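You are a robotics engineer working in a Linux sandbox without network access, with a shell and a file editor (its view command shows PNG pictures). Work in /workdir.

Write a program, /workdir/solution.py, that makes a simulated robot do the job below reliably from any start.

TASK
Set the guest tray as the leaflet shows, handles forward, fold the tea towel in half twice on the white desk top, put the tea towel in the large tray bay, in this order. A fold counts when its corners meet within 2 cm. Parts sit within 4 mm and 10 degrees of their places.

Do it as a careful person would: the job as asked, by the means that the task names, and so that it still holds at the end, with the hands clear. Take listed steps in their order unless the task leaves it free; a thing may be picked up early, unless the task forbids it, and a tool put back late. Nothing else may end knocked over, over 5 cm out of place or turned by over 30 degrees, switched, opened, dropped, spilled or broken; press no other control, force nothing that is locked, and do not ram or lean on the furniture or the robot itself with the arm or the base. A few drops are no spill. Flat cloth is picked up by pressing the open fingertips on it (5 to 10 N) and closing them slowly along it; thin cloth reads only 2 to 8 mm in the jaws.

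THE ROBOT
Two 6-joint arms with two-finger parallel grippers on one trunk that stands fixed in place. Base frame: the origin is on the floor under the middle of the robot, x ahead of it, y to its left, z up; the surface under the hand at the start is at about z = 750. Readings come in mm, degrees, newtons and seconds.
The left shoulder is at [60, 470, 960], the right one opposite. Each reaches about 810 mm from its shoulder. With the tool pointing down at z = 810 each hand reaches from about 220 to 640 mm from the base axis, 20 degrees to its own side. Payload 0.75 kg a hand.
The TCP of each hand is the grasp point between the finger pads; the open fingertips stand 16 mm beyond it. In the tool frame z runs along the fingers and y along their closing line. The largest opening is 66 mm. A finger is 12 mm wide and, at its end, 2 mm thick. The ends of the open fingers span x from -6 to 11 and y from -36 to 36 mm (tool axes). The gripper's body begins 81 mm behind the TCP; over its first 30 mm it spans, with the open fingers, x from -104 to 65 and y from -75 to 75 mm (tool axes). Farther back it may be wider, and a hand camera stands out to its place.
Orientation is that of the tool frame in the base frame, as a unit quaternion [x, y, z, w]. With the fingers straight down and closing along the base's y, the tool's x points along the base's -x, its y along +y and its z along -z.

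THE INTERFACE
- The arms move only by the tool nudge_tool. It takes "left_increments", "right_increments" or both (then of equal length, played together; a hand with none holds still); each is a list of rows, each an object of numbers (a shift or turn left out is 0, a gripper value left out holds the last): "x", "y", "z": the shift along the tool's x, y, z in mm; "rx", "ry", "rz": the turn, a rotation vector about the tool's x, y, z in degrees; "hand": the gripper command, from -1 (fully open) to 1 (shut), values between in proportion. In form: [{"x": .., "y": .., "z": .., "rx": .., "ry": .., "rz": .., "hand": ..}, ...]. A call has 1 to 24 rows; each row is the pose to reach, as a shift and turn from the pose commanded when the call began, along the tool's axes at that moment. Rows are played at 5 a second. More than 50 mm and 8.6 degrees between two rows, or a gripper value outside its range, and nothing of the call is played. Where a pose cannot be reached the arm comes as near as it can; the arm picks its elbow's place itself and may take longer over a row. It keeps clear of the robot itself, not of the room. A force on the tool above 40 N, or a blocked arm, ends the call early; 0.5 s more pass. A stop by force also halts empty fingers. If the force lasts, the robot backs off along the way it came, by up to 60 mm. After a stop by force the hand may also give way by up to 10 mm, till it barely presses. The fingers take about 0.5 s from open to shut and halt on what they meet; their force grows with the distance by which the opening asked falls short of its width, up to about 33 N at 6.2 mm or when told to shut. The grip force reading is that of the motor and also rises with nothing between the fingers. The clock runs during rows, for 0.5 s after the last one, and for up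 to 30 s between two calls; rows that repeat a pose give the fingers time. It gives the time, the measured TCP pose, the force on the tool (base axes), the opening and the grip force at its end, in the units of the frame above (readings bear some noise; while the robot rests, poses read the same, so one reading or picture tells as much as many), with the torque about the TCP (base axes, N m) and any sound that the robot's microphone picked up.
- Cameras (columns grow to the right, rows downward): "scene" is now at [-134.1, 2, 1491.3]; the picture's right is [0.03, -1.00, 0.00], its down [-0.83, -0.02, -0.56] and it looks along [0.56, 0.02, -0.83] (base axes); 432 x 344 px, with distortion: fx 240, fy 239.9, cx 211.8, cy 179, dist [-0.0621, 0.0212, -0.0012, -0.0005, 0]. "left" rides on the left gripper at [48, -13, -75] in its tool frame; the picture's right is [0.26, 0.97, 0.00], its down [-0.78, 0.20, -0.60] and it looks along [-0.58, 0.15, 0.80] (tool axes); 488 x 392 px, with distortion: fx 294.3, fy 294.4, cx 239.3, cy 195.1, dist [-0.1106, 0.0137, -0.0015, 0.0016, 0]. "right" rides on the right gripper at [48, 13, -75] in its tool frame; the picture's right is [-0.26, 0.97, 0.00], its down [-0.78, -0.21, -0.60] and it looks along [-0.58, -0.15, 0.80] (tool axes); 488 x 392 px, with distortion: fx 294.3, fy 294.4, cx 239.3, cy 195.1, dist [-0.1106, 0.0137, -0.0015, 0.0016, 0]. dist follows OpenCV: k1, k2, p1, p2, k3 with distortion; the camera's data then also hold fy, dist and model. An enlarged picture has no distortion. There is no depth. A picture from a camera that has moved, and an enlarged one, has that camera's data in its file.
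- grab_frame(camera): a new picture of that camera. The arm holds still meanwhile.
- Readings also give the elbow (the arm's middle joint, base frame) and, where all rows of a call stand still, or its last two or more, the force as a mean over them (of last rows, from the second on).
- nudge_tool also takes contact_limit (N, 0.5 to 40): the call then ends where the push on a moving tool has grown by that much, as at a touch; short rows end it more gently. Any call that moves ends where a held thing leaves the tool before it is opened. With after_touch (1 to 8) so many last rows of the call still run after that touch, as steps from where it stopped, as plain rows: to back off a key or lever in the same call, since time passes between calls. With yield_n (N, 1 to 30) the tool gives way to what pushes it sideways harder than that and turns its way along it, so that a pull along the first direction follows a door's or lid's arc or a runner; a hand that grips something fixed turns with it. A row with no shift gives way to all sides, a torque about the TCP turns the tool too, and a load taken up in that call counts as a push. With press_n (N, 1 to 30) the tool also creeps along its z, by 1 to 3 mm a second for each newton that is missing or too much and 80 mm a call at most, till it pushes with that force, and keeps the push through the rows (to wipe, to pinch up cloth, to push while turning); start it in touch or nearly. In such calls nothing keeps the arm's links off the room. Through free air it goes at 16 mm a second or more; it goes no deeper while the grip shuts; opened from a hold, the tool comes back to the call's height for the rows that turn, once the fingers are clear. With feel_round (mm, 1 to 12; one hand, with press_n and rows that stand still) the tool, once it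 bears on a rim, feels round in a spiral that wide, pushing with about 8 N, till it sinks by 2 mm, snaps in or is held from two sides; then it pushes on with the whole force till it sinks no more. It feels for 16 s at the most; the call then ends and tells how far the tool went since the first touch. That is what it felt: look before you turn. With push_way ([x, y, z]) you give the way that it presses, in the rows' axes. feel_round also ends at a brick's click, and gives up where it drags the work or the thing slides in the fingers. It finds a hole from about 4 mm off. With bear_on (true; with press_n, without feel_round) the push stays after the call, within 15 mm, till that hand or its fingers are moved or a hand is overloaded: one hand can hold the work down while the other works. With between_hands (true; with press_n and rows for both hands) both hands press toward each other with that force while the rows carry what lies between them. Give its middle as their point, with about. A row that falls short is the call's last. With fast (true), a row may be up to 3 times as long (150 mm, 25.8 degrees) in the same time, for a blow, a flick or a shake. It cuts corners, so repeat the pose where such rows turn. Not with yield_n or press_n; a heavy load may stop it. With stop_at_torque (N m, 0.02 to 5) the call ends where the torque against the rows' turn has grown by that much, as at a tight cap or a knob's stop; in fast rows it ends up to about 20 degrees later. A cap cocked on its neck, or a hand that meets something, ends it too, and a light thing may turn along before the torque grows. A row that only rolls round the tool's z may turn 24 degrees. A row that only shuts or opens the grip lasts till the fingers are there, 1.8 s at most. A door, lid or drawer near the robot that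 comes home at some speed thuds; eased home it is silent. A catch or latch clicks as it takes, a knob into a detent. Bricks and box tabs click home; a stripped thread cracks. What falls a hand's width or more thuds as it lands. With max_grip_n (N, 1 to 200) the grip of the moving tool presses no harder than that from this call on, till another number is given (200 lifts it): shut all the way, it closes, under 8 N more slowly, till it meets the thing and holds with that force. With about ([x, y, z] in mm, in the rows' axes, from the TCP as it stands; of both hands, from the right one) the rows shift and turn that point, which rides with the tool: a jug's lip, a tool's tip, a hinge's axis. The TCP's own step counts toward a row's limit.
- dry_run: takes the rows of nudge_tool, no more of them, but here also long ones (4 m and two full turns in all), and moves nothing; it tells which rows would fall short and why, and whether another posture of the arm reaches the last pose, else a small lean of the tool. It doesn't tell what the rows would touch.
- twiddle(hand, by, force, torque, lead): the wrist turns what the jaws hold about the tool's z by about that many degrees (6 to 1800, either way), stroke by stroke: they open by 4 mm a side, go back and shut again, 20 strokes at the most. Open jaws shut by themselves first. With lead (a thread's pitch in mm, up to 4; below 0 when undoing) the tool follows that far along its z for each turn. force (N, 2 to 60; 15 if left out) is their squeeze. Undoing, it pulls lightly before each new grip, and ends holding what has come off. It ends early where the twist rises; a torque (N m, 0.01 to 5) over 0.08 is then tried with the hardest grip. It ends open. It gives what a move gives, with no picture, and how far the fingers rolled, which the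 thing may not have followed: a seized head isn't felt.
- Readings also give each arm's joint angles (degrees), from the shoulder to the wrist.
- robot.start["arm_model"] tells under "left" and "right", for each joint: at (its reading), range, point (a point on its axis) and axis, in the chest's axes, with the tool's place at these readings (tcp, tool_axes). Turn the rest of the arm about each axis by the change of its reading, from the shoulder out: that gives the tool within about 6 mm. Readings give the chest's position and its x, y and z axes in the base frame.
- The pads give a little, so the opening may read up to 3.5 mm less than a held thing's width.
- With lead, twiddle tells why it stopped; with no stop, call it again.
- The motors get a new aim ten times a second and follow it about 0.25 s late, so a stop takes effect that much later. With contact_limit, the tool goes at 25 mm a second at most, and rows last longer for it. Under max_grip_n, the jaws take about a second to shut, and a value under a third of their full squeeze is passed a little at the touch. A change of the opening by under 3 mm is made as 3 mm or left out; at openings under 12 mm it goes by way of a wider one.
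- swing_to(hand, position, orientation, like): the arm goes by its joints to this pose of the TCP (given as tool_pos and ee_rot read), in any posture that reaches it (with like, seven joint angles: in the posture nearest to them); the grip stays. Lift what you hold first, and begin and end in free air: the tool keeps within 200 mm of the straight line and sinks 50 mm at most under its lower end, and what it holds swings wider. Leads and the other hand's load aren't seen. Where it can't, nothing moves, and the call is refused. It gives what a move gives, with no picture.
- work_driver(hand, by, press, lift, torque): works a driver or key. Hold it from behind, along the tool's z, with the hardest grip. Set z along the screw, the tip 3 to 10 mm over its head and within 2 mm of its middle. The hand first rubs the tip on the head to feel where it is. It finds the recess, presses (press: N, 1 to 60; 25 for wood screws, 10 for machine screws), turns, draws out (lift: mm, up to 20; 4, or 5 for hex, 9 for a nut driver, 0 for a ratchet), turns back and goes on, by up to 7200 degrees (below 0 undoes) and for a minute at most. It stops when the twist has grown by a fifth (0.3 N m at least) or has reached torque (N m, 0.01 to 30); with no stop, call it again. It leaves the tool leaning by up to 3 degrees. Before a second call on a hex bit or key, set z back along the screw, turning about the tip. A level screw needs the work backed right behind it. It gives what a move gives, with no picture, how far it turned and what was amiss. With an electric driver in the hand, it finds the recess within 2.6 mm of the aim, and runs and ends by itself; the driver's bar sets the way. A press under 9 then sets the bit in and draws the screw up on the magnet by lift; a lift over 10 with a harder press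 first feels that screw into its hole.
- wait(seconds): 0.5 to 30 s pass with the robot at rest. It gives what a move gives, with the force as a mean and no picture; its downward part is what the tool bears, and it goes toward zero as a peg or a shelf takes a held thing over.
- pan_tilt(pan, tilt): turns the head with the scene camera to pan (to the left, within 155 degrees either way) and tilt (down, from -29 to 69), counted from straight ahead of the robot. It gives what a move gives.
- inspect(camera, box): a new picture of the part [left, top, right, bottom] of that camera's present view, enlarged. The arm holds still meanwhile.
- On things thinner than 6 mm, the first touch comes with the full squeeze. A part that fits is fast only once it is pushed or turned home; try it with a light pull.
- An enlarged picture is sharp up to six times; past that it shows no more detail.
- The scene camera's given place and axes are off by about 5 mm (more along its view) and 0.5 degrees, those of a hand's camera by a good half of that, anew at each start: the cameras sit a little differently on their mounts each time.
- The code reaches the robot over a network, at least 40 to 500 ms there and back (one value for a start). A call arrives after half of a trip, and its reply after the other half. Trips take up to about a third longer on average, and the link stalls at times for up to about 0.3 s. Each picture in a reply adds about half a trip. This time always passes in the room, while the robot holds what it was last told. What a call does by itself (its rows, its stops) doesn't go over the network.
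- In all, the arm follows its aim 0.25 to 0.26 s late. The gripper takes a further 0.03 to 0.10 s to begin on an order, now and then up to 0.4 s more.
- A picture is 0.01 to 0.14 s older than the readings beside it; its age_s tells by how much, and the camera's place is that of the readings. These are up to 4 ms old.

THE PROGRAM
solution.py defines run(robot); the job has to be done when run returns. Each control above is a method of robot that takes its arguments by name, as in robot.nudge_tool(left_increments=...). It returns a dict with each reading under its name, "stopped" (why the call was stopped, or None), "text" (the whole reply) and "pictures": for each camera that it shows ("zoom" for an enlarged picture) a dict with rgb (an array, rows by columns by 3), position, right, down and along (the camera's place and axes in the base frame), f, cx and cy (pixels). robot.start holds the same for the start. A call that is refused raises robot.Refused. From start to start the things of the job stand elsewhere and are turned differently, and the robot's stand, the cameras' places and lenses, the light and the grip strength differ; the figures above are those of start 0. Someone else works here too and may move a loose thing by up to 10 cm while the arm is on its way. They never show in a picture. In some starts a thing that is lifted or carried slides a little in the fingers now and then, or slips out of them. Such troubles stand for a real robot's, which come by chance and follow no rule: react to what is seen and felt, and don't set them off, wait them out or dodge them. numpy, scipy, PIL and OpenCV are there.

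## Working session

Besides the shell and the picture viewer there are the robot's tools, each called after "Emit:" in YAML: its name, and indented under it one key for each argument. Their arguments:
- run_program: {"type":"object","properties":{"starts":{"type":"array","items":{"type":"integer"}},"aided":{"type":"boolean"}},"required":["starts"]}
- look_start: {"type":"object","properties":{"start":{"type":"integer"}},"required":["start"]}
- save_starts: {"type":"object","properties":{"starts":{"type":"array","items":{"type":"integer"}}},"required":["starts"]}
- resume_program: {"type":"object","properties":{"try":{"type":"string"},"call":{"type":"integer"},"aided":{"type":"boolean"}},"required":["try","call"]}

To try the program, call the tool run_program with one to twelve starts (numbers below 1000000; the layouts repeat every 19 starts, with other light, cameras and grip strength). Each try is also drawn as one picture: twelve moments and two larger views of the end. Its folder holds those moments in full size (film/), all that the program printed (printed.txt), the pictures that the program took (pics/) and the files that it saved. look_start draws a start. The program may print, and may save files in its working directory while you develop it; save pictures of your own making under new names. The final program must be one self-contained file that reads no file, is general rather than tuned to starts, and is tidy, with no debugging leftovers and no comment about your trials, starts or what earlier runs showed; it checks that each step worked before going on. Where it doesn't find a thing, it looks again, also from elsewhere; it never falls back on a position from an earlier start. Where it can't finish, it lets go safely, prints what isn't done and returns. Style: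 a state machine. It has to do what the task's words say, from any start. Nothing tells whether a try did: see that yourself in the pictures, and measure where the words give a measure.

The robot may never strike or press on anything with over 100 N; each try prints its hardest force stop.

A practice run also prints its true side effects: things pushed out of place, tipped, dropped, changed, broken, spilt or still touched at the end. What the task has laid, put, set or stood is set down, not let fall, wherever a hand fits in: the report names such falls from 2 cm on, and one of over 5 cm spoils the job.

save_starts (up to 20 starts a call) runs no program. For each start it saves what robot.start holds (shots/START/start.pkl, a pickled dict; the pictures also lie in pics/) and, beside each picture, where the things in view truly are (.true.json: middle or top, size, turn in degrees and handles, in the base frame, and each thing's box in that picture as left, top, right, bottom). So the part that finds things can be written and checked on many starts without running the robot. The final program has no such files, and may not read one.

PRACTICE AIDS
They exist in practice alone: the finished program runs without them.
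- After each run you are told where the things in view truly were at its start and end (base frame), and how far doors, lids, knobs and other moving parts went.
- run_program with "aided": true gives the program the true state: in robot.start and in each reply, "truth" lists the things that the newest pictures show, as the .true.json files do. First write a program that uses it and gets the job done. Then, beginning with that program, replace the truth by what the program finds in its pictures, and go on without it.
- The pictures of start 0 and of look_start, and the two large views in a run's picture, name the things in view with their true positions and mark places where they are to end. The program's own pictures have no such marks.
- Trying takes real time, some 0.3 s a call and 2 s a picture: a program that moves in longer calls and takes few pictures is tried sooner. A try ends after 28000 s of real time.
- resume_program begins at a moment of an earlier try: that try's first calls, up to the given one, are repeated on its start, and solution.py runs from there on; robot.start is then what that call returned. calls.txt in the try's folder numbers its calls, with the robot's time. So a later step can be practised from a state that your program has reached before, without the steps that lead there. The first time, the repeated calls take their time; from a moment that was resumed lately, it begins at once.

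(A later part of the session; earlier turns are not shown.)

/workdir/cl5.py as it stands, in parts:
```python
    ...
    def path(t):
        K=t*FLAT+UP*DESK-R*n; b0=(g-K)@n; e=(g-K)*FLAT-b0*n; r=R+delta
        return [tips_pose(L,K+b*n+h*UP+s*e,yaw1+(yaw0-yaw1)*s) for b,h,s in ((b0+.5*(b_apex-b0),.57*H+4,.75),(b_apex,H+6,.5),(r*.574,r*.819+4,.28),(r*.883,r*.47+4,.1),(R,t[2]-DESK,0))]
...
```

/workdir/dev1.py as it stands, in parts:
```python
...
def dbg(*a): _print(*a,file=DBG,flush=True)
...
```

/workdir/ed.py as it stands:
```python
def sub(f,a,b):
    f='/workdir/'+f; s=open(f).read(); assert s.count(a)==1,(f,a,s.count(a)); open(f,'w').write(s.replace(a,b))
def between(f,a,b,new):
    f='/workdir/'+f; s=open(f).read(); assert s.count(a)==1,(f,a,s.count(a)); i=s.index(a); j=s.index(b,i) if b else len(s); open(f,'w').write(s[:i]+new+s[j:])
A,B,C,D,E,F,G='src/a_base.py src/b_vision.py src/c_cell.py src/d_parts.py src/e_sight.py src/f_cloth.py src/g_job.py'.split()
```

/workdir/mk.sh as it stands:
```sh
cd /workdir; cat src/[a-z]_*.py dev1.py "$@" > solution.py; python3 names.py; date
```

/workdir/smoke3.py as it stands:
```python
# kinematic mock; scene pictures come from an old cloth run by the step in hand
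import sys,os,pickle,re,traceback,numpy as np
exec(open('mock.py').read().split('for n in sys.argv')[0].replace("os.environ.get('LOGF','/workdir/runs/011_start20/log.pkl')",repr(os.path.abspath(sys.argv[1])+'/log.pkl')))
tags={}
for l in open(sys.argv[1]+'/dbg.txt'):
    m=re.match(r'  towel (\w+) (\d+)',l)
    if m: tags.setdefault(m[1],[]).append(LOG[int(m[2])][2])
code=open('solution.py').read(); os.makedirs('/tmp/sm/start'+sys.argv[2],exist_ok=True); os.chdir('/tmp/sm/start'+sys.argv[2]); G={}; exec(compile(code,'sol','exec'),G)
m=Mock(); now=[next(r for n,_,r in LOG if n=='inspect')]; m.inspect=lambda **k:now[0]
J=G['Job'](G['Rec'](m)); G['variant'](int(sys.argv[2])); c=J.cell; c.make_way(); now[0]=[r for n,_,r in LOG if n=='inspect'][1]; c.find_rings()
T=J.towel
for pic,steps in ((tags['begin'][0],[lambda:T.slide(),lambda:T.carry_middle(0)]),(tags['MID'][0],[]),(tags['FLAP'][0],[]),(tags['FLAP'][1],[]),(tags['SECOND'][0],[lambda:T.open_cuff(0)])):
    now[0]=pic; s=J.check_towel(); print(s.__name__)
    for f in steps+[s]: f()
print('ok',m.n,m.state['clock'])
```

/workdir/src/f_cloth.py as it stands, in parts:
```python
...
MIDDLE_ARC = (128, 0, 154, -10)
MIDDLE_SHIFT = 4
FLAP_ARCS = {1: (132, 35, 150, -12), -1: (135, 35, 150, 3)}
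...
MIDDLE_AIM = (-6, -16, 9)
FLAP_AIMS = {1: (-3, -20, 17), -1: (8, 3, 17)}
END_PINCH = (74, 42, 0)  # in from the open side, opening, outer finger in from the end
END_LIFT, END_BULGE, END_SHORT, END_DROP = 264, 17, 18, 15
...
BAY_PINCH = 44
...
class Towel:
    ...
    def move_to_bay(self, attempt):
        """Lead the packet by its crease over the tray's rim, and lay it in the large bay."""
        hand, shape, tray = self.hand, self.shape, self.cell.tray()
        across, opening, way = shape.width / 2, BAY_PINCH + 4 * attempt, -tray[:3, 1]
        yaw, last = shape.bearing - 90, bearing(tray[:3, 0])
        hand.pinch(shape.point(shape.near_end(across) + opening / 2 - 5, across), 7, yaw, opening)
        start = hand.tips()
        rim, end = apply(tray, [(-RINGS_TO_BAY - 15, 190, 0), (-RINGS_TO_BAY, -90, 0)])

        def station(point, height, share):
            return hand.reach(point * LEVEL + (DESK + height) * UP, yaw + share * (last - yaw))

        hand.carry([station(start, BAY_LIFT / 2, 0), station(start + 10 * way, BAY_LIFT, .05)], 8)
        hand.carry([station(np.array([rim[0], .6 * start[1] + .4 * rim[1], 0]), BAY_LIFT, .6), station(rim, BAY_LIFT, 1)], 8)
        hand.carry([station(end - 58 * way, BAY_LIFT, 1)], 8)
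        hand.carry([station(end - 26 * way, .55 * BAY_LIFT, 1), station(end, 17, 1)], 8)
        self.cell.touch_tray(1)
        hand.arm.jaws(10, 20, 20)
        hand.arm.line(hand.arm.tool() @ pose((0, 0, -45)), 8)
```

View /workdir/v/a.png

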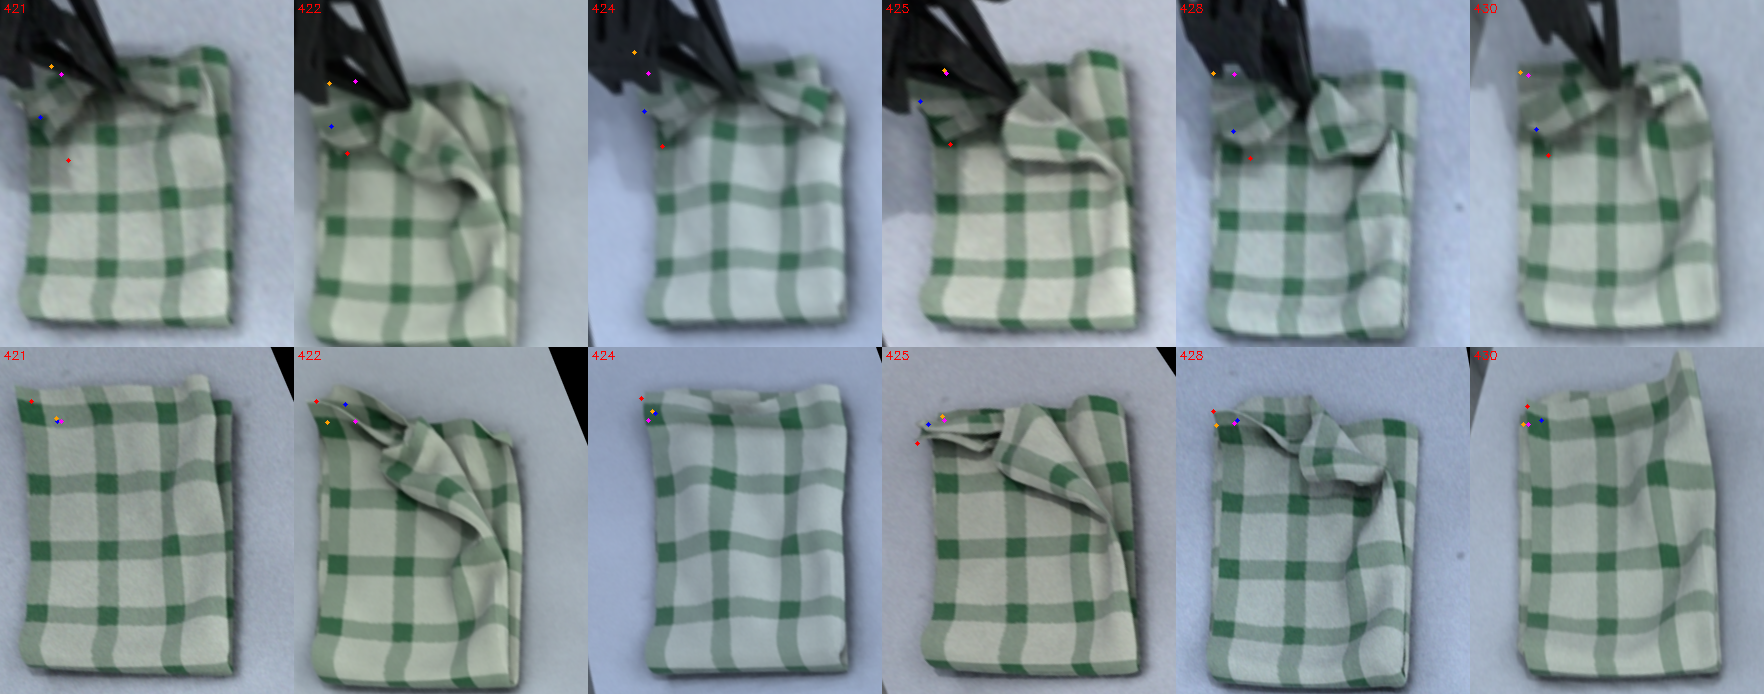

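```bash
cd /workdir && cat an31.py; python3 an31.py 033; python3 an31.py 032;  python3 an31.py 031
```

```text
import sys,re,glob,numpy as np,ast
np.set_printoptions(linewidth=200,suppress=True,precision=0)
for run in sys.argv[1:]:
  for d in sorted(glob.glob(f'runs/{run}_*'),key=lambda s:int(s.split('start')[1])):
    L=open(d+'/dbg.txt').read().split('\n'); w=44
    for i,l in enumerate(L):
        if l.startswith('VARIANT'): w=int((re.search(r'X (\d+)',l) or [0,39])[1])
        if l.startswith('SURVEY'): s=l
        if l.startswith('STEP fold_across'):
            c=np.array(ast.literal_eval(re.search(r'\[\[.*\]\]',s)[0]),float)
            if np.linalg.norm(c[1]-c[0])>60: continue
            b=np.radians(float(s.split()[-1])); u=np.array([np.cos(b),np.sin(b),0]); nums=lambda t:[float(x) for x in re.findall(r'-?\d+\.?\d*',t)]
            p=nums(L[i+1]); H=[nums(x) for x in L[i+1:i+9] if x.startswith('    hold')]; end=next(x for x in L[i:] if x.startswith('SURVEY')); e=np.array(ast.literal_eval(re.search(r'\[\[.*\]\]',end)[0]),float)
            print(d[-3:],w,'outer %.0f'%((np.array(H[0][1:4])-c[0])@u-w/2),'top %.0f'%((c[1]-c[0])@u),'dz',p[3],'roll',p[4],'z',H[0][3],'open',*[h[4] for h in H[:3]],'ONE' if np.linalg.norm(e[0]-e[3])>120 else '')
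380 39 outer 1 top 15 dz -1.4 roll 1.5 z 751.2 open 5.2 3.3 3.3 
381 39 outer 7 top 16 dz 0.3 roll 1.5 z 752.9 open 6.6 3.1 3.1 
383 39 outer 6 top 32 dz -1.1 roll 1.5 z 751.6 open 5.3 3.2 3.2 
384 39 outer 9 top 20 dz -0.1 roll 1.9 z 752.5 open 2.0 ONE
384 39 outer 13 top 15 dz 0.1 roll 1.5 z 752.5 open 2.3 ONE
384 39 outer 17 top 11 dz 0.2 roll 1.8 z 752.2 open 3.5 3.2 3.2 
386 39 outer 11 top 16 dz -0.9 roll 1.7 z 751.7 open 2.2 ONE
386 39 outer 15 top 10 dz -0.7 roll 1.6 z 751.5 open 2.0 ONE
386 39 outer 13 top 10 dz -1.0 roll 1.6 z 751.2 open 5.3 4.6 4.6 
387 39 outer 5 top 20 dz -1.1 roll 1.5 z 751.4 open 6.3 2.7 2.7 
388 39 outer 8 top 17 dz 0.6 roll 1.2 z 753.4 open 5.6 5.0 5.0 
390 39 outer 3 top 12 dz -0.7 roll 1.6 z 752.0 open 5.1 4.9 4.9 
391 39 outer 8 top 17 dz 0.1 roll 1.6 z 752.7 open 6.2 2.5 ONE
391 39 outer 13 top 15 dz -0.2 roll 1.3 z 752.5 open 3.6 3.4 3.4 
393 39 outer 8 top 14 dz -2.1 roll 1.5 z 750.7 open 2.4 ONE
393 39 outer 15 top 8 dz -2.0 roll 1.6 z 750.6 open 2.0 ONE
393 39 outer 16 top 8 dz -2.3 roll 1.5 z 750.5 open 3.6 3.6 3.6 
396 39 outer 10 top 17 dz 0.3 roll 1.3 z 752.7 open 3.6 3.4 3.4 
397 39 outer 3 top 16 dz -0.2 roll 1.3 z 752.3 open 3.1 3.1 3.1 
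361 39 outer 0 top 19 dz -0.5 roll 1.4 z 752.2 open 7.8 3.5 3.5 
362 39 outer -5 top 9 dz -0.6 roll 1.6 z 752.3 open 3.4 3.4 3.4 
364 39 outer -2 top 14 dz -0.2 roll 1.9 z 752.5 open 3.2 2.4 ONE
364 39 outer -5 top -1 dz -1.6 roll 1.8 z 751.9 open 3.1 2.7 2.7 
366 39 outer 1 top 10 dz -2.1 roll 1.9 z 751.4 open 3.8 3.1 3.1 
368 39 outer 3 top 13 dz -0.9 roll 1.4 z 752.0 open 3.3 3.3 3.3 
369 39 outer 4 top 20 dz -1.7 roll 2.0 z 751.5 open 3.1 3.1 3.1 
370 39 outer -3 top 17 dz -0.8 roll 1.4 z 752.4 open 8.6 7.8 ONE
370 39 outer 1 top 15 dz -0.7 roll 1.9 z 752.1 open 4.7 3.1 3.1 
373 39 outer -1 top 13 dz -1.8 roll 2.0 z 751.9 open 3.5 3.4 3.4 
375 39 outer -4 top 13 dz -0.3 roll 1.3 z 752.5 open 4.2 3.5 3.5 
376 39 outer 3 top 18 dz -1.2 roll 1.8 z 751.7 open 3.1 3.1 3.1 
379 39 outer -3 top 16 dz -0.3 roll 1.4 z 752.6 open 2.0 ONE
379 39 outer -0 top 9 dz -1.4 roll 1.3 z 751.9 open 3.5 3.5 3.5 
342 36 outer -6 top 7 dz -1.2 roll 1.5 z 752.1 open 7.9 6.3 6.3 ONE
343 36 outer -6 top 7 dz -1.7 roll 1.8 z 751.6 open 3.4 3.4 3.4 
345 30 outer 4 top 17 dz -1.1 roll 1.6 z 751.6 open 2.5 2.3 2.3 ONE
347 30 outer 2 top 8 dz -0.3 roll 1.9 z 752.4 open 2.1 2.0 2.0 ONE
349 36 outer -3 top 7 dz -2.5 roll 1.7 z 750.7 open 3.8 3.4 3.4 
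350 30 outer -2 top 12 dz -0.7 roll 1.8 z 752.1 open 3.8 3.6 3.6 
351 30 outer -1 top 11 dz -1.0 roll 1.5 z 752.1 open 7.1 6.4 6.4 ONE
354 36 outer -12 top 5 dz -2.3 roll 1.8 z 751.2 open 3.0 2.9 2.9 
356 36 outer -12 top 8 dz -1.7 roll 1.9 z 751.7 open 3.2 3.2 3.2 
357 30 outer -12 top 6 dz -1.4 roll 1.9 z 751.1 open 3.3 3.3 3.3 
360 30 outer -12 top 6 dz -0.2 roll 1.9 z 752.7 open 2.0 2.0 2.0 ONE
```

```bash
cd /workdir && python3 - <<'E'
from ed import *
sub(F,'MIDDLE_SHIFT = 4','MIDDLE_SHIFT = 11')
sub(F,'1: (-3, -20, 17)','1: (-5, -16, 17)')
sub(F,'END_PINCH = (74, 42, 0)','END_PINCH = (74, 44, -3)')
E
cat > p4.py <<'E'
STARTS=[437,438,439,440,441,443,444,446,448,449,451,455]
def variant(n):
    global BAY_PINCH,END_PINCH
    k=STARTS.index(n); s=(3,14)[k%2]; FLAP_ARCS[-1]=(135,35,150,s); END_PINCH=((74,84,94)[k%3],44,-3); BAY_PINCH=(54,64)[k//2%2]
    dbg('VARIANT',s,END_PINCH[0],'B',BAY_PINCH)
E
sed -i 's/r.X (\\d+).,l) or \[0,39\]/r"X (\\d+)",l) or [0,44]/' an31.py
grep -n "BAY_PINCH + 4" src/f_cloth.py; python3 - <<'E'
import sys; sys.path.insert(0,'/workdir')
from ed import *
sub(F,'BAY_PINCH + 4 * attempt','min(BAY_PINCH + 4 * attempt, 66)')
E
sh mk.sh p3.py p4.py; OMP_NUM_THREADS=1 python3 smoke3.py runs/022_start207 439 | tail -3
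```

```text
273:        across, opening, way = shape.width / 2, BAY_PINCH + 4 * attempt, -tray[:3, 1]
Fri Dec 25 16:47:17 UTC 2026
fold_across
move_to_bay
ok 91 258.0999999999948
```

Emit:
run_program:
  starts: [437,438,439,440,441,443,444,446,448,449,451,455]
  aided: true

```text
start 437: the program ran to its end; ended at 393 s after 157 calls; force stops 0; side effects: none; picture: runs/036_start437/film.png
truly, at the start (base frame, mm): guest tray middle [401.0, 32.0, 760.0], turned -90.0 degrees; red cup holder middle [458.0, -195.0, 776.0], turned -180.0 degrees; small white cup middle [353.0, -282.0, 786.0], turned -87.0 degrees; yellow cup holder middle [294.0, -195.0, 776.0], turned -180.0 degrees; small white cup middle [441.0, -297.0, 786.0], turned -117.0 degrees; green cup holder middle [547.0, -173.0, 776.0], turned 88.0 degrees; small white cup middle [395.0, -429.0, 780.0], turned -55.0 degrees; blue cup holder middle [376.0, -195.0, 776.0], turned -180.0 degrees; small white cup middle [555.0, -249.0, 786.0], turned -85.0 degrees; tea towel middle [478.0, 403.0, 751.0], its own corners [[232.0, 465.0, 752.0], [337.0, 190.0, 751.0], [725.0, 341.0, 754.0], [615.0, 617.0, 752.0]], 99% lying open; white desk top top [507.0, 35.0, 750.0], turned -90.0 degrees; large tray bay top [346.0, 31.0, 755.0], turned -90.0 degrees; cup board middle [414.0, -250.0, 753.0], turned -90.0 degrees; tray leaflet middle [699.0, -60.0, 883.0], turned -90.0 degrees
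truly, at the end (base frame, mm): guest tray middle [401.0, 32.0, 760.0], turned -90.0 degrees; red cup holder middle [458.0, -195.0, 776.0], turned -180.0 degrees; small white cup middle [353.0, -282.0, 786.0], turned -87.0 degrees; yellow cup holder middle [294.0, -195.0, 776.0], turned -180.0 degrees; small white cup middle [441.0, -297.0, 786.0], turned -117.0 degrees; green cup holder middle [547.0, -173.0, 776.0], turned 88.0 degrees; small white cup middle [395.0, -429.0, 780.0], turned -55.0 degrees; blue cup holder middle [376.0, -195.0, 776.0], turned -180.0 degrees; small white cup middle [555.0, -249.0, 786.0], turned -85.0 degrees; tea towel middle [341.0, 1.0, 761.0], its own corners [[266.0, 113.0, 765.0], [264.0, 114.0, 756.0], [267.0, 73.0, 759.0], [265.0, 73.0, 756.0]], 25% lying open; white desk top top [507.0, 35.0, 750.0], turned -90.0 degrees; large tray bay top [346.0, 31.0, 755.0], turned -90.0 degrees; cup board middle [414.0, -250.0, 753.0], turned -90.0 degrees
gap 41
real 975 cpu 9

start 438: the program ran to its end; ended at 266 s after 108 calls; force stops 0; side effects: none; picture: runs/036_start438/film.png
truly, at the start (base frame, mm): guest tray middle [415.0, 36.0, 760.0], turned -87.0 degrees; red cup holder middle [460.0, -414.0, 770.0], turned 89.0 degrees; small white cup middle [322.0, -282.0, 786.0], turned -82.0 degrees; yellow cup holder middle [599.0, -400.0, 770.0], turned -87.0 degrees; small white cup middle [362.0, -413.0, 780.0], turned -138.0 degrees; green cup holder middle [540.0, -195.0, 776.0], turned 180.0 degrees; small white cup middle [484.0, -293.0, 786.0], turned 28.0 degrees; blue cup holder middle [376.0, -195.0, 776.0], turned 180.0 degrees; small white cup middle [460.0, -173.0, 786.0],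 turned 16.0 degrees; tea towel middle [515.0, 358.0, 751.0], its own corners [[315.0, 513.0, 752.0], [301.0, 219.0, 751.0], [718.0, 202.0, 754.0], [727.0, 500.0, 752.0]], 99% lying open; white desk top top [507.0, 34.0, 750.0], turned -90.0 degrees; large tray bay top [361.0, 33.0, 755.0], turned -87.0 degrees; cup board middle [414.0, -250.0, 753.0], turned -90.0 degrees
truly, at the end (base frame, mm): guest tray middle [415.0, 36.0, 760.0], turned -87.0 degrees; red cup holder middle [460.0, -414.0, 770.0], turned 89.0 degrees; small white cup middle [322.0, -282.0, 786.0], turned -82.0 degrees; yellow cup holder middle [599.0, -400.0, 770.0], turned -87.0 degrees; small white cup middle [362.0, -413.0, 780.0], turned -138.0 degrees; green cup holder middle [540.0, -195.0, 776.0], turned 180.0 degrees; small white cup middle [484.0, -293.0, 786.0], turned 28.0 degrees; blue cup holder middle [376.0, -195.0, 776.0], turned 180.0 degrees; small white cup middle [460.0, -173.0, 786.0], turned 16.0 degrees; tea towel middle [360.0, -1.0, 760.0], its own corners [[284.0, 90.0, 771.0], [289.0, 92.0, 756.0], [279.0, 89.0, 758.0], [280.0, 89.0, 756.0]], 25% lying open; white desk top top [507.0, 34.0, 750.0], turned -90.0 degrees; large tray bay top [361.0, 33.0, 755.0], turned -87.0 degrees; cup board middle [414.0, -250.0, 753.0], turned -90.0 degrees
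gap 10
real 727 cpu 6

start 439: the program ran to its end; ended at 298 s after 115 calls; force stops 0; side effects: none; picture: runs/036_start439/film.png
truly, at the start (base frame, mm): guest tray middle [408.0, 26.0, 760.0], turned -93.0 degrees; red cup holder middle [467.0, -189.0, 776.0], turned -179.0 degrees; small white cup middle [305.0, -298.0, 786.0], turned -89.0 degrees; yellow cup holder middle [303.0, -193.0, 776.0], turned -179.0 degrees; small white cup middle [296.0, -388.0, 780.0], turned -143.0 degrees; green cup holder middle [467.0, -397.0, 770.0], turned -1.0 degrees; small white cup middle [583.0, -402.0, 780.0], turned 150.0 degrees; blue cup holder middle [385.0, -191.0, 776.0], turned -179.0 degrees; small white cup middle [386.0, -290.0, 786.0], turned -3.0 degrees; tea towel middle [519.0, 411.0, 751.0], its own corners [[313.0, 558.0, 752.0], [311.0, 263.0, 751.0], [728.0, 264.0, 754.0], [725.0, 561.0, 752.0]], 99% lying open; white desk top top [507.0, 34.0, 750.0], turned -90.0 degrees; large tray bay top [353.0, 29.0, 755.0], turned -93.0 degrees; cup board middle [424.0, -245.0, 753.0], turned -89.0 degrees; tray leaflet middle [699.0, -60.0, 883.0], turned -90.0 degrees
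truly, at the end (base frame, mm): guest tray middle [408.0, 26.0, 760.0], turned -93.0 degrees; red cup holder middle [467.0, -189.0, 776.0], turned -179.0 degrees; small white cup middle [305.0, -298.0, 786.0], turned -89.0 degrees; yellow cup holder middle [303.0, -193.0, 776.0], turned -179.0 degrees; small white cup middle [296.0, -388.0, 780.0], turned -143.0 degrees; green cup holder middle [467.0, -397.0, 770.0], turned -1.0 degrees; small white cup middle [583.0, -402.0, 780.0], turned 150.0 degrees; blue cup holder middle [385.0, -191.0, 776.0], turned -179.0 degrees; small white cup middle [386.0, -290.0, 786.0], turned -3.0 degrees; tea towel middle [353.0, -6.0, 761.0], its own corners [[293.0, 93.0, 769.0], [301.0, 99.0, 756.0], [284.0, 97.0, 758.0], [285.0, 96.0, 756.0]], 23% lying open; white desk top top [507.0, 34.0, 750.0], turned -90.0 degrees; large tray bay top [353.0, 29.0, 755.0], turned -93.0 degrees; cup board middle [424.0, -245.0, 753.0], turned -89.0 degrees
gap 17
real 835 cpu 7

start 440: the program ran to its end; ended at 270 s after 109 calls; force stops 0; side effects: none; picture: runs/036_start440/film.png
truly, at the start (base frame, mm): guest tray middle [401.0, 16.0, 760.0], turned -89.0 degrees; red cup holder middle [472.0, -419.0, 770.0], turned -106.0 degrees; small white cup middle [294.0, -300.0, 786.0], turned -90.0 degrees; yellow cup holder middle [294.0, -195.0, 776.0], turned 180.0 degrees; small white cup middle [460.0, -302.0, 786.0], turned -69.0 degrees; green cup holder middle [478.0, -196.0, 776.0], turned 119.0 degrees; small white cup middle [674.0, -350.0, 780.0], turned 1.0 degrees; blue cup holder middle [376.0, -195.0, 776.0], turned 180.0 degrees; small white cup middle [540.0, -300.0, 786.0], turned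 -90.0 degrees; tea towel middle [502.0, 405.0, 751.0], its own corners [[327.0, 587.0, 752.0], [270.0, 297.0, 751.0], [680.0, 222.0, 754.0], [732.0, 515.0, 752.0]], 99% lying open; white desk top top [507.0, 34.0, 750.0], turned -90.0 degrees; large tray bay top [346.0, 15.0, 755.0], turned -89.0 degrees; cup board middle [414.0, -250.0, 753.0], turned -90.0 degrees
truly, at the end (base frame, mm): guest tray middle [401.0, 16.0, 760.0], turned -89.0 degrees; red cup holder middle [472.0, -419.0, 770.0], turned -106.0 degrees; small white cup middle [294.0, -300.0, 786.0], turned -90.0 degrees; yellow cup holder middle [294.0, -195.0, 776.0], turned 180.0 degrees; small white cup middle [460.0, -302.0, 786.0], turned -69.0 degrees; green cup holder middle [478.0, -196.0, 776.0], turned 119.0 degrees; small white cup middle [674.0, -350.0, 780.0], turned 1.0 degrees; blue cup holder middle [376.0, -195.0, 776.0], turned 180.0 degrees; small white cup middle [540.0, -300.0, 786.0], turned -90.0 degrees; tea towel middle [350.0, -21.0, 761.0], its own corners [[269.0, 69.0, 771.0], [279.0, 69.0, 759.0], [276.0, 72.0, 757.0], [278.0, 71.0, 756.0]], 25% lying open; white desk top top [507.0, 34.0, 750.0], turned -90.0 degrees; large tray bay top [346.0, 15.0, 755.0], turned -89.0 degrees; cup board middle [414.0, -250.0, 753.0], turned -90.0 degrees
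gap 10
real 712 cpu 6

start 441: the program ran to its end; ended at 299 s after 120 calls; force stops 0; side effects: none; picture: runs/036_start441/film.png
truly, at the start (base frame, mm): guest tray middle [408.0, 18.0, 760.0], turned -93.0 degrees; red cup holder middle [521.0, -428.0, 770.0], turned -84.0 degrees; small white cup middle [294.0, -300.0, 786.0], turned -90.0 degrees; yellow cup holder middle [350.0, -421.0, 770.0], turned 107.0 degrees; small white cup middle [386.0, -288.0, 786.0], turned -80.0 degrees; green cup holder middle [540.0, -195.0, 776.0], turned 180.0 degrees; small white cup middle [696.0, -331.0, 780.0], turned -74.0 degrees; blue cup holder middle [376.0, -195.0, 776.0], turned 180.0 degrees; small white cup middle [485.0, -294.0, 786.0], turned -11.0 degrees; tea towel middle [503.0, 400.0, 751.0], its own corners [[328.0, 583.0, 752.0], [271.0, 293.0, 751.0], [681.0, 216.0, 754.0], [733.0, 509.0, 752.0]], 99% lying open; white desk top top [507.0, 34.0, 750.0], turned -90.0 degrees; large tray bay top [354.0, 21.0, 755.0], turned -93.0 degrees; cup board middle [414.0, -250.0, 753.0], turned -90.0 degrees; tray leaflet middle [703.0, -58.0, 883.0], turned -89.0 degrees
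truly, at the end (base frame, mm): guest tray middle [408.0, 18.0, 760.0], turned -93.0 degrees; red cup holder middle [521.0, -428.0, 770.0], turned -84.0 degrees; small white cup middle [294.0, -300.0, 786.0], turned -90.0 degrees; yellow cup holder middle [350.0, -421.0, 770.0], turned 107.0 degrees; small white cup middle [386.0, -288.0, 786.0], turned -80.0 degrees; green cup holder middle [540.0, -195.0, 776.0], turned 180.0 degrees; small white cup middle [696.0, -331.0, 780.0], turned -74.0 degrees; blue cup holder middle [376.0, -195.0, 776.0], turned 180.0 degrees; small white cup middle [485.0, -294.0, 786.0], turned -11.0 degrees; tea towel middle [355.0, -21.0, 762.0], its own corners [[283.0, 68.0, 776.0], [291.0, 72.0, 759.0], [285.0, 69.0, 762.0], [294.0, 81.0, 756.0]], 22% lying open; white desk top top [507.0, 34.0, 750.0], turned -90.0 degrees; large tray bay top [354.0, 21.0, 755.0], turned -93.0 degrees; cup board middle [414.0, -250.0, 753.0], turned -90.0 degrees
move_to_bay: the left arm was stopped: stopped in row 3 (left hand): the held thing left the tool; t
gap 17
real 781 cpu 7

start 443: the program ran to its end; ended at 308 s after 109 calls; force stops 0; side effects: none; picture: runs/036_start443/film.png
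truly, at the start (base frame, mm): guest tray middle [364.0, -30.0, 760.0], turned -90.0 degrees; red cup holder middle [281.0, -451.0, 770.0], turned 72.0 degrees; small white cup middle [244.0, -350.0, 786.0], turned -90.0 degrees; yellow cup holder middle [244.0, -245.0, 776.0], turned 180.0 degrees; small white cup middle [384.0, -339.0, 786.0], turned 169.0 degrees; green cup holder middle [439.0, -239.0, 776.0], turned 54.0 degrees; small white cup middle [450.0, -468.0, 780.0], turned 2.0 degrees; blue cup holder middle [326.0, -245.0, 776.0], turned 180.0 degrees; small white cup middle [666.0, -360.0, 780.0], turned -66.0 degrees; tea towel middle [487.0, 371.0, 751.0], its own corners [[303.0, 545.0, 752.0], [260.0, 253.0, 751.0], [673.0, 196.0, 754.0], [712.0, 491.0, 752.0]], 99% lying open; white desk top top [457.0, -16.0, 750.0], turned -90.0 degrees; large tray bay top [309.0, -30.0, 755.0], turned -90.0 degrees; cup board middle [364.0, -300.0, 753.0], turned -90.0 degrees; tray leaflet middle [648.0, -92.0, 883.0], turned -88.0 degrees
truly, at the end (base frame, mm): guest tray middle [364.0, -30.0, 760.0], turned -90.0 degrees; red cup holder middle [281.0, -451.0, 770.0], turned 72.0 degrees; small white cup middle [244.0, -350.0, 786.0], turned -90.0 degrees; yellow cup holder middle [244.0, -245.0, 776.0], turned 180.0 degrees; small white cup middle [384.0, -339.0, 786.0], turned 169.0 degrees; green cup holder middle [439.0, -239.0, 776.0], turned 54.0 degrees; small white cup middle [450.0, -468.0, 780.0], turned 2.0 degrees; blue cup holder middle [326.0, -245.0, 776.0], turned 180.0 degrees; small white cup middle [666.0, -360.0, 780.0], turned -66.0 degrees; tea towel middle [316.0, -65.0, 761.0], its own corners [[242.0, 35.0, 771.0], [242.0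, 30.0, 756.0], [251.0, 32.0, 763.0], [254.0, 33.0, 756.0]], 24% lying open; white desk top top [457.0, -16.0, 750.0], turned -90.0 degrees; large tray bay top [309.0, -30.0, 755.0], turned -90.0 degrees; cup board middle [364.0, -300.0, 753.0], turned -90.0 degrees
gap 12
real 767 cpu 6

start 444: the program ran to its end; ended at 283 s after 116 calls; force stops 0; side effects: none; picture: runs/036_start444/film.png
truly, at the start (base frame, mm): guest tray middle [400.0, 49.0, 760.0], turned -93.0 degrees; red cup holder middle [450.0, -175.0, 776.0], turned 179.0 degrees; small white cup middle [455.0, -429.0, 780.0], turned 83.0 degrees; yellow cup holder middle [287.0, -172.0, 776.0], turned 179.0 degrees; small white cup middle [458.0, -267.0, 786.0], turned -6.0 degrees; green cup holder middle [643.0, -411.0, 770.0], turned 89.0 degrees; small white cup middle [542.0, -251.0, 786.0], turned 152.0 degrees; blue cup holder middle [365.0, -169.0, 776.0], turned 9.0 degrees; small white cup middle [546.0, -170.0, 786.0], turned -87.0 degrees; tea towel middle [496.0, 405.0, 751.0], its own corners [[340.0, 605.0, 752.0], [253.0, 323.0, 751.0], [653.0, 204.0, 754.0], [735.0, 490.0, 752.0]], 99% lying open; white desk top top [507.0, 34.0, 750.0], turned -90.0 degrees; large tray bay top [346.0, 52.0, 755.0], turned -93.0 degrees; cup board middle [405.0, -229.0, 753.0], turned -91.0 degrees; tray leaflet middle [705.0, -51.0, 883.0], turned -89.0 degrees
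truly, at the end (base frame, mm): guest tray middle [400.0, 49.0, 760.0], turned -93.0 degrees; red cup holder middle [450.0, -175.0, 776.0], turned 179.0 degrees; small white cup middle [455.0, -429.0, 780.0], turned 83.0 degrees; yellow cup holder middle [287.0, -172.0, 776.0], turned 179.0 degrees; small white cup middle [458.0, -267.0, 786.0], turned -6.0 degrees; green cup holder middle [643.0, -411.0, 770.0], turned 89.0 degrees; small white cup middle [542.0, -251.0, 786.0], turned 152.0 degrees; blue cup holder middle [365.0, -169.0, 776.0], turned 9.0 degrees; small white cup middle [546.0, -170.0, 786.0], turned -87.0 degrees; tea towel middle [344.0, 20.0, 760.0], its own corners [[270.0, 118.0, 765.0], [279.0, 118.0, 757.0], [278.0, 119.0, 759.0], [277.0, 119.0, 756.0]], 25% lying open; white desk top top [507.0, 34.0, 750.0], turned -90.0 degrees; large tray bay top [346.0, 52.0, 755.0], turned -93.0 degrees; cup board middle [405.0, -229.0, 753.0], turned -91.0 degrees
gap 9
real 723 cpu 7

start 446: the program ran to its end; ended at 379 s after 144 calls; force stops 0; side effects: none; picture: runs/036_start446/film.png
truly, at the start (base frame, mm): guest tray middle [370.0, -31.0, 760.0], turned -87.0 degrees; red cup holder middle [408.0, -245.0, 776.0], turned 180.0 degrees; small white cup middle [266.0, -355.0, 786.0], turned -90.0 degrees; yellow cup holder middle [244.0, -245.0, 776.0], turned 180.0 degrees; small white cup middle [468.0, -463.0, 780.0], turned 154.0 degrees; green cup holder middle [490.0, -245.0, 776.0], turned 180.0 degrees; small white cup middle [351.0, -343.0, 786.0], turned 120.0 degrees; blue cup holder middle [326.0, -245.0, 776.0], turned 180.0 degrees; small white cup middle [490.0, -350.0, 786.0], turned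 -90.0 degrees; tea towel middle [444.0, 373.0, 751.0], its own corners [[221.0, 493.0, 752.0], [256.0, 200.0, 751.0], [670.0, 253.0, 754.0], [629.0, 548.0, 752.0]], 99% lying open; white desk top top [457.0, -16.0, 750.0], turned -90.0 degrees; large tray bay top [316.0, -33.0, 755.0], turned -87.0 degrees; cup board middle [364.0, -300.0, 753.0], turned -90.0 degrees; tray leaflet middle [659.0, -105.0, 883.0], turned -90.0 degrees
truly, at the end (base frame, mm): guest tray middle [370.0, -31.0, 760.0], turned -87.0 degrees; red cup holder middle [408.0, -245.0, 776.0], turned 180.0 degrees; small white cup middle [266.0, -355.0, 786.0], turned -90.0 degrees; yellow cup holder middle [244.0, -245.0, 776.0], turned 180.0 degrees; small white cup middle [468.0, -463.0, 780.0], turned 154.0 degrees; green cup holder middle [490.0, -245.0, 776.0], turned 180.0 degrees; small white cup middle [351.0, -343.0, 786.0], turned 120.0 degrees; blue cup holder middle [326.0, -245.0, 776.0], turned 180.0 degrees; small white cup middle [490.0, -350.0, 786.0], turned -90.0 degrees; tea towel middle [315.0, -70.0, 761.0], its own corners [[220.0, 17.0, 767.0], [223.0, 21.0, 756.0], [234.0, 2.0, 759.0], [232.0, -1.0, 756.0]], 25% lying open; white desk top top [457.0, -16.0, 750.0], turned -90.0 degrees; large tray bay top [316.0, -33.0, 755.0], turned -87.0 degrees; cup board middle [364.0, -300.0, 753.0], turned -90.0 degrees
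gap 24
real 972 cpu 8

start 448: the program ran to its end; ended at 294 s after 107 calls; force stops 0; side effects: none; picture: runs/036_start448/film.png
truly, at the start (base frame, mm): guest tray middle [399.0, 32.0, 760.0], turned -87.0 degrees; red cup holder middle [445.0, -179.0, 776.0], turned 179.0 degrees; small white cup middle [317.0, -272.0, 786.0], turned -57.0 degrees; yellow cup holder middle [281.0, -178.0, 776.0], turned 179.0 degrees; small white cup middle [348.0, -384.0, 780.0], turned 157.0 degrees; green cup holder middle [523.0, -247.0, 776.0], turned 7.0 degrees; small white cup middle [444.0, -284.0, 786.0], turned -91.0 degrees; blue cup holder middle [363.0, -179.0, 776.0], turned 179.0 degrees; small white cup middle [526.0, -342.0, 783.0], turned 169.0 degrees; tea towel middle [525.0, 413.0, 751.0], its own corners [[300.0, 528.0, 752.0], [340.0, 236.0, 751.0], [753.0, 298.0, 754.0], [707.0, 591.0, 752.0]], 99% lying open; white desk top top [507.0, 34.0, 750.0], turned -90.0 degrees; large tray bay top [345.0, 29.0, 755.0], turned -87.0 degrees; cup board middle [401.0, -234.0, 753.0], turned -91.0 degrees; tray leaflet middle [702.0, -35.0, 883.0], turned -88.0 degrees
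truly, at the end (base frame, mm): guest tray middle [399.0, 32.0, 760.0], turned -87.0 degrees; red cup holder middle [445.0, -179.0, 776.0], turned 179.0 degrees; small white cup middle [317.0, -272.0, 786.0], turned -57.0 degrees; yellow cup holder middle [281.0, -178.0, 776.0], turned 179.0 degrees; small white cup middle [348.0, -384.0, 780.0], turned 157.0 degrees; green cup holder middle [523.0, -247.0, 776.0], turned 7.0 degrees; small white cup middle [444.0, -284.0, 786.0], turned -91.0 degrees; blue cup holder middle [363.0, -179.0, 776.0], turned 179.0 degrees; small white cup middle [526.0, -342.0, 783.0], turned 169.0 degrees; tea towel middle [349.0, 9.0, 761.0], its own corners [[264.0, 95.0, 769.0], [273.0, 99.0, 758.0], [268.0, 98.0, 756.0], [281.0, 108.0, 756.0]], 25% lying open; white desk top top [507.0, 34.0, 750.0], turned -90.0 degrees; large tray bay top [345.0, 29.0, 755.0], turned -87.0 degrees; cup board middle [401.0, -234.0, 753.0], turned -91.0 degrees
gap 21
real 732 cpu 6

start 449: the program ran to its end; ended at 265 s after 108 calls; force stops 0; side effects: none; picture: runs/036_start449/film.png
truly, at the start (base frame, mm): guest tray middle [403.0, 24.0, 760.0], turned -91.0 degrees; red cup holder middle [435.0, -192.0, 776.0], turned -179.0 degrees; small white cup middle [292.0, -403.0, 780.0], turned 45.0 degrees; yellow cup holder middle [271.0, -194.0, 776.0], turned -179.0 degrees; small white cup middle [394.0, -293.0, 786.0], turned -80.0 degrees; green cup holder middle [517.0, -191.0, 776.0], turned -179.0 degrees; small white cup middle [459.0, -427.0, 780.0], turned -161.0 degrees; blue cup holder middle [353.0, -193.0, 776.0], turned -179.0 degrees; small white cup middle [497.0, -279.0, 786.0], turned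 87.0 degrees; tea towel middle [527.0, 429.0, 751.0], its own corners [[290.0, 517.0, 752.0], [364.0, 232.0, 751.0], [767.0, 341.0, 754.0], [686.0, 628.0, 752.0]], 99% lying open; white desk top top [507.0, 34.0, 750.0], turned -90.0 degrees; large tray bay top [349.0, 24.0, 755.0], turned -91.0 degrees; cup board middle [392.0, -247.0, 753.0], turned -89.0 degrees; tray leaflet middle [705.0, -74.0, 883.0], turned -92.0 degrees
truly, at the end (base frame, mm): guest tray middle [403.0, 24.0, 760.0], turned -91.0 degrees; red cup holder middle [435.0, -192.0, 776.0], turned -179.0 degrees; small white cup middle [292.0, -403.0, 780.0], turned 45.0 degrees; yellow cup holder middle [271.0, -194.0, 776.0], turned -179.0 degrees; small white cup middle [394.0, -293.0, 786.0], turned -80.0 degrees; green cup holder middle [517.0, -191.0, 776.0], turned -179.0 degrees; small white cup middle [459.0, -427.0, 780.0], turned -161.0 degrees; blue cup holder middle [353.0, -193.0, 776.0], turned -179.0 degrees; small white cup middle [497.0, -279.0, 786.0], turned 87.0 degrees; tea towel middle [348.0, -1.0, 760.0], its own corners [[275.0, 101.0, 768.0], [280.0, 104.0, 756.0], [277.0, 92.0, 757.0], [277.0, 91.0, 756.0]], 25% lying open; white desk top top [507.0, 34.0, 750.0], turned -90.0 degrees; large tray bay top [349.0, 24.0, 755.0], turned -91.0 degrees; cup board middle [392.0, -247.0, 753.0], turned -89.0 degrees
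gap 13
real 726 cpu 6

start 451: the program ran to its end; ended at 328 s after 137 calls; force stops 0; side effects: none; picture: runs/036_start451/film.png
truly, at the start (base frame, mm): guest tray middle [405.0, 44.0, 760.0], turned -86.0 degrees; red cup holder middle [446.0, -180.0, 776.0], turned -177.0 degrees; small white cup middle [288.0, -294.0, 786.0], turned -87.0 degrees; yellow cup holder middle [343.0, -186.0, 776.0], turned -99.0 degrees; small white cup middle [455.0, -279.0, 786.0], turned 162.0 degrees; green cup holder middle [528.0, -176.0, 776.0], turned -177.0 degrees; small white cup middle [708.0, -313.0, 780.0], turned -93.0 degrees; blue cup holder middle [361.0, -444.0, 770.0], turned 46.0 degrees; small white cup middle [544.0, -401.0, 780.0], turned -147.0 degrees; tea towel middle [484.0, 404.0, 751.0], its own corners [[312.0, 589.0, 752.0], [251.0, 301.0, 751.0], [659.0, 218.0, 754.0], [716.0, 510.0, 752.0]], 99% lying open; white desk top top [507.0, 34.0, 750.0], turned -90.0 degrees; large tray bay top [350.0, 40.0, 755.0], turned -86.0 degrees; cup board middle [405.0, -237.0, 753.0], turned -87.0 degrees; tray leaflet middle [704.0, -42.0, 883.0], turned -91.0 degrees
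truly, at the end (base frame, mm): guest tray middle [405.0, 44.0, 760.0], turned -86.0 degrees; red cup holder middle [446.0, -180.0, 776.0], turned -177.0 degrees; small white cup middle [288.0, -294.0, 786.0], turned -87.0 degrees; yellow cup holder middle [343.0, -186.0, 776.0], turned -99.0 degrees; small white cup middle [455.0, -279.0, 786.0], turned 162.0 degrees; green cup holder middle [528.0, -176.0, 776.0], turned -177.0 degrees; small white cup middle [708.0, -313.0, 780.0], turned -93.0 degrees; blue cup holder middle [361.0, -444.0, 770.0], turned 46.0 degrees; small white cup middle [544.0, -401.0, 780.0], turned -147.0 degrees; tea towel middle [353.0, 7.0, 761.0], its own corners [[271.0, 81.0, 784.0], [291.0, 77.0, 759.0], [282.0, 96.0, 768.0], [279.0, 101.0, 757.0]], 24% lying open; white desk top top [507.0, 34.0, 750.0], turned -90.0 degrees; large tray bay top [350.0, 40.0, 755.0], turned -86.0 degrees; cup board middle [405.0, -237.0, 753.0], turned -87.0 degrees
gap 27
real 776 cpu 7

start 455: the program ran to its end; ended at 280 s after 107 calls; force stops 0; side effects: none; picture: runs/036_start455/film.png
truly, at the start (base frame, mm): guest tray middle [406.0, 33.0, 760.0], turned -89.0 degrees; red cup holder middle [474.0, -191.0, 776.0], turned -31.0 degrees; small white cup middle [341.0, -314.0, 786.0], turned 82.0 degrees; yellow cup holder middle [294.0, -195.0, 776.0], turned 180.0 degrees; small white cup middle [402.0, -420.0, 780.0], turned -105.0 degrees; green cup holder middle [505.0, -434.0, 770.0], turned 142.0 degrees; small white cup middle [458.0, -300.0, 786.0], turned -90.0 degrees; blue cup holder middle [376.0, -195.0, 776.0], turned 180.0 degrees; small white cup middle [540.0, -300.0, 786.0], turned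 -90.0 degrees; tea towel middle [474.0, 395.0, 751.0], its own corners [[294.0, 572.0, 752.0], [245.0, 281.0, 751.0], [657.0, 217.0, 754.0], [701.0, 511.0, 752.0]], 99% lying open; white desk top top [507.0, 34.0, 750.0], turned -90.0 degrees; large tray bay top [352.0, 32.0, 755.0], turned -89.0 degrees; cup board middle [414.0, -250.0, 753.0], turned -90.0 degrees
truly, at the end (base frame, mm): guest tray middle [406.0, 33.0, 760.0], turned -89.0 degrees; red cup holder middle [474.0, -191.0, 776.0], turned -31.0 degrees; small white cup middle [341.0, -314.0, 786.0], turned 82.0 degrees; yellow cup holder middle [294.0, -195.0, 776.0], turned 180.0 degrees; small white cup middle [402.0, -420.0, 780.0], turned -105.0 degrees; green cup holder middle [505.0, -434.0, 770.0], turned 142.0 degrees; small white cup middle [458.0, -300.0, 786.0], turned -90.0 degrees; blue cup holder middle [376.0, -195.0, 776.0], turned 180.0 degrees; small white cup middle [540.0, -300.0, 786.0], turned -90.0 degrees; tea towel middle [353.0, 1.0, 760.0], its own corners [[280.0, 96.0, 773.0], [291.0, 95.0, 759.0], [280.0, 96.0, 758.0], [280.0, 96.0, 756.0]], 24% lying open; white desk top top [507.0, 34.0, 750.0], turned -90.0 degrees; large tray bay top [352.0, 32.0, 755.0], turned -89.0 degrees; cup board middle [414.0, -250.0, 753.0], turned -90.0 degrees
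gap 11
real 767 cpu 6
```

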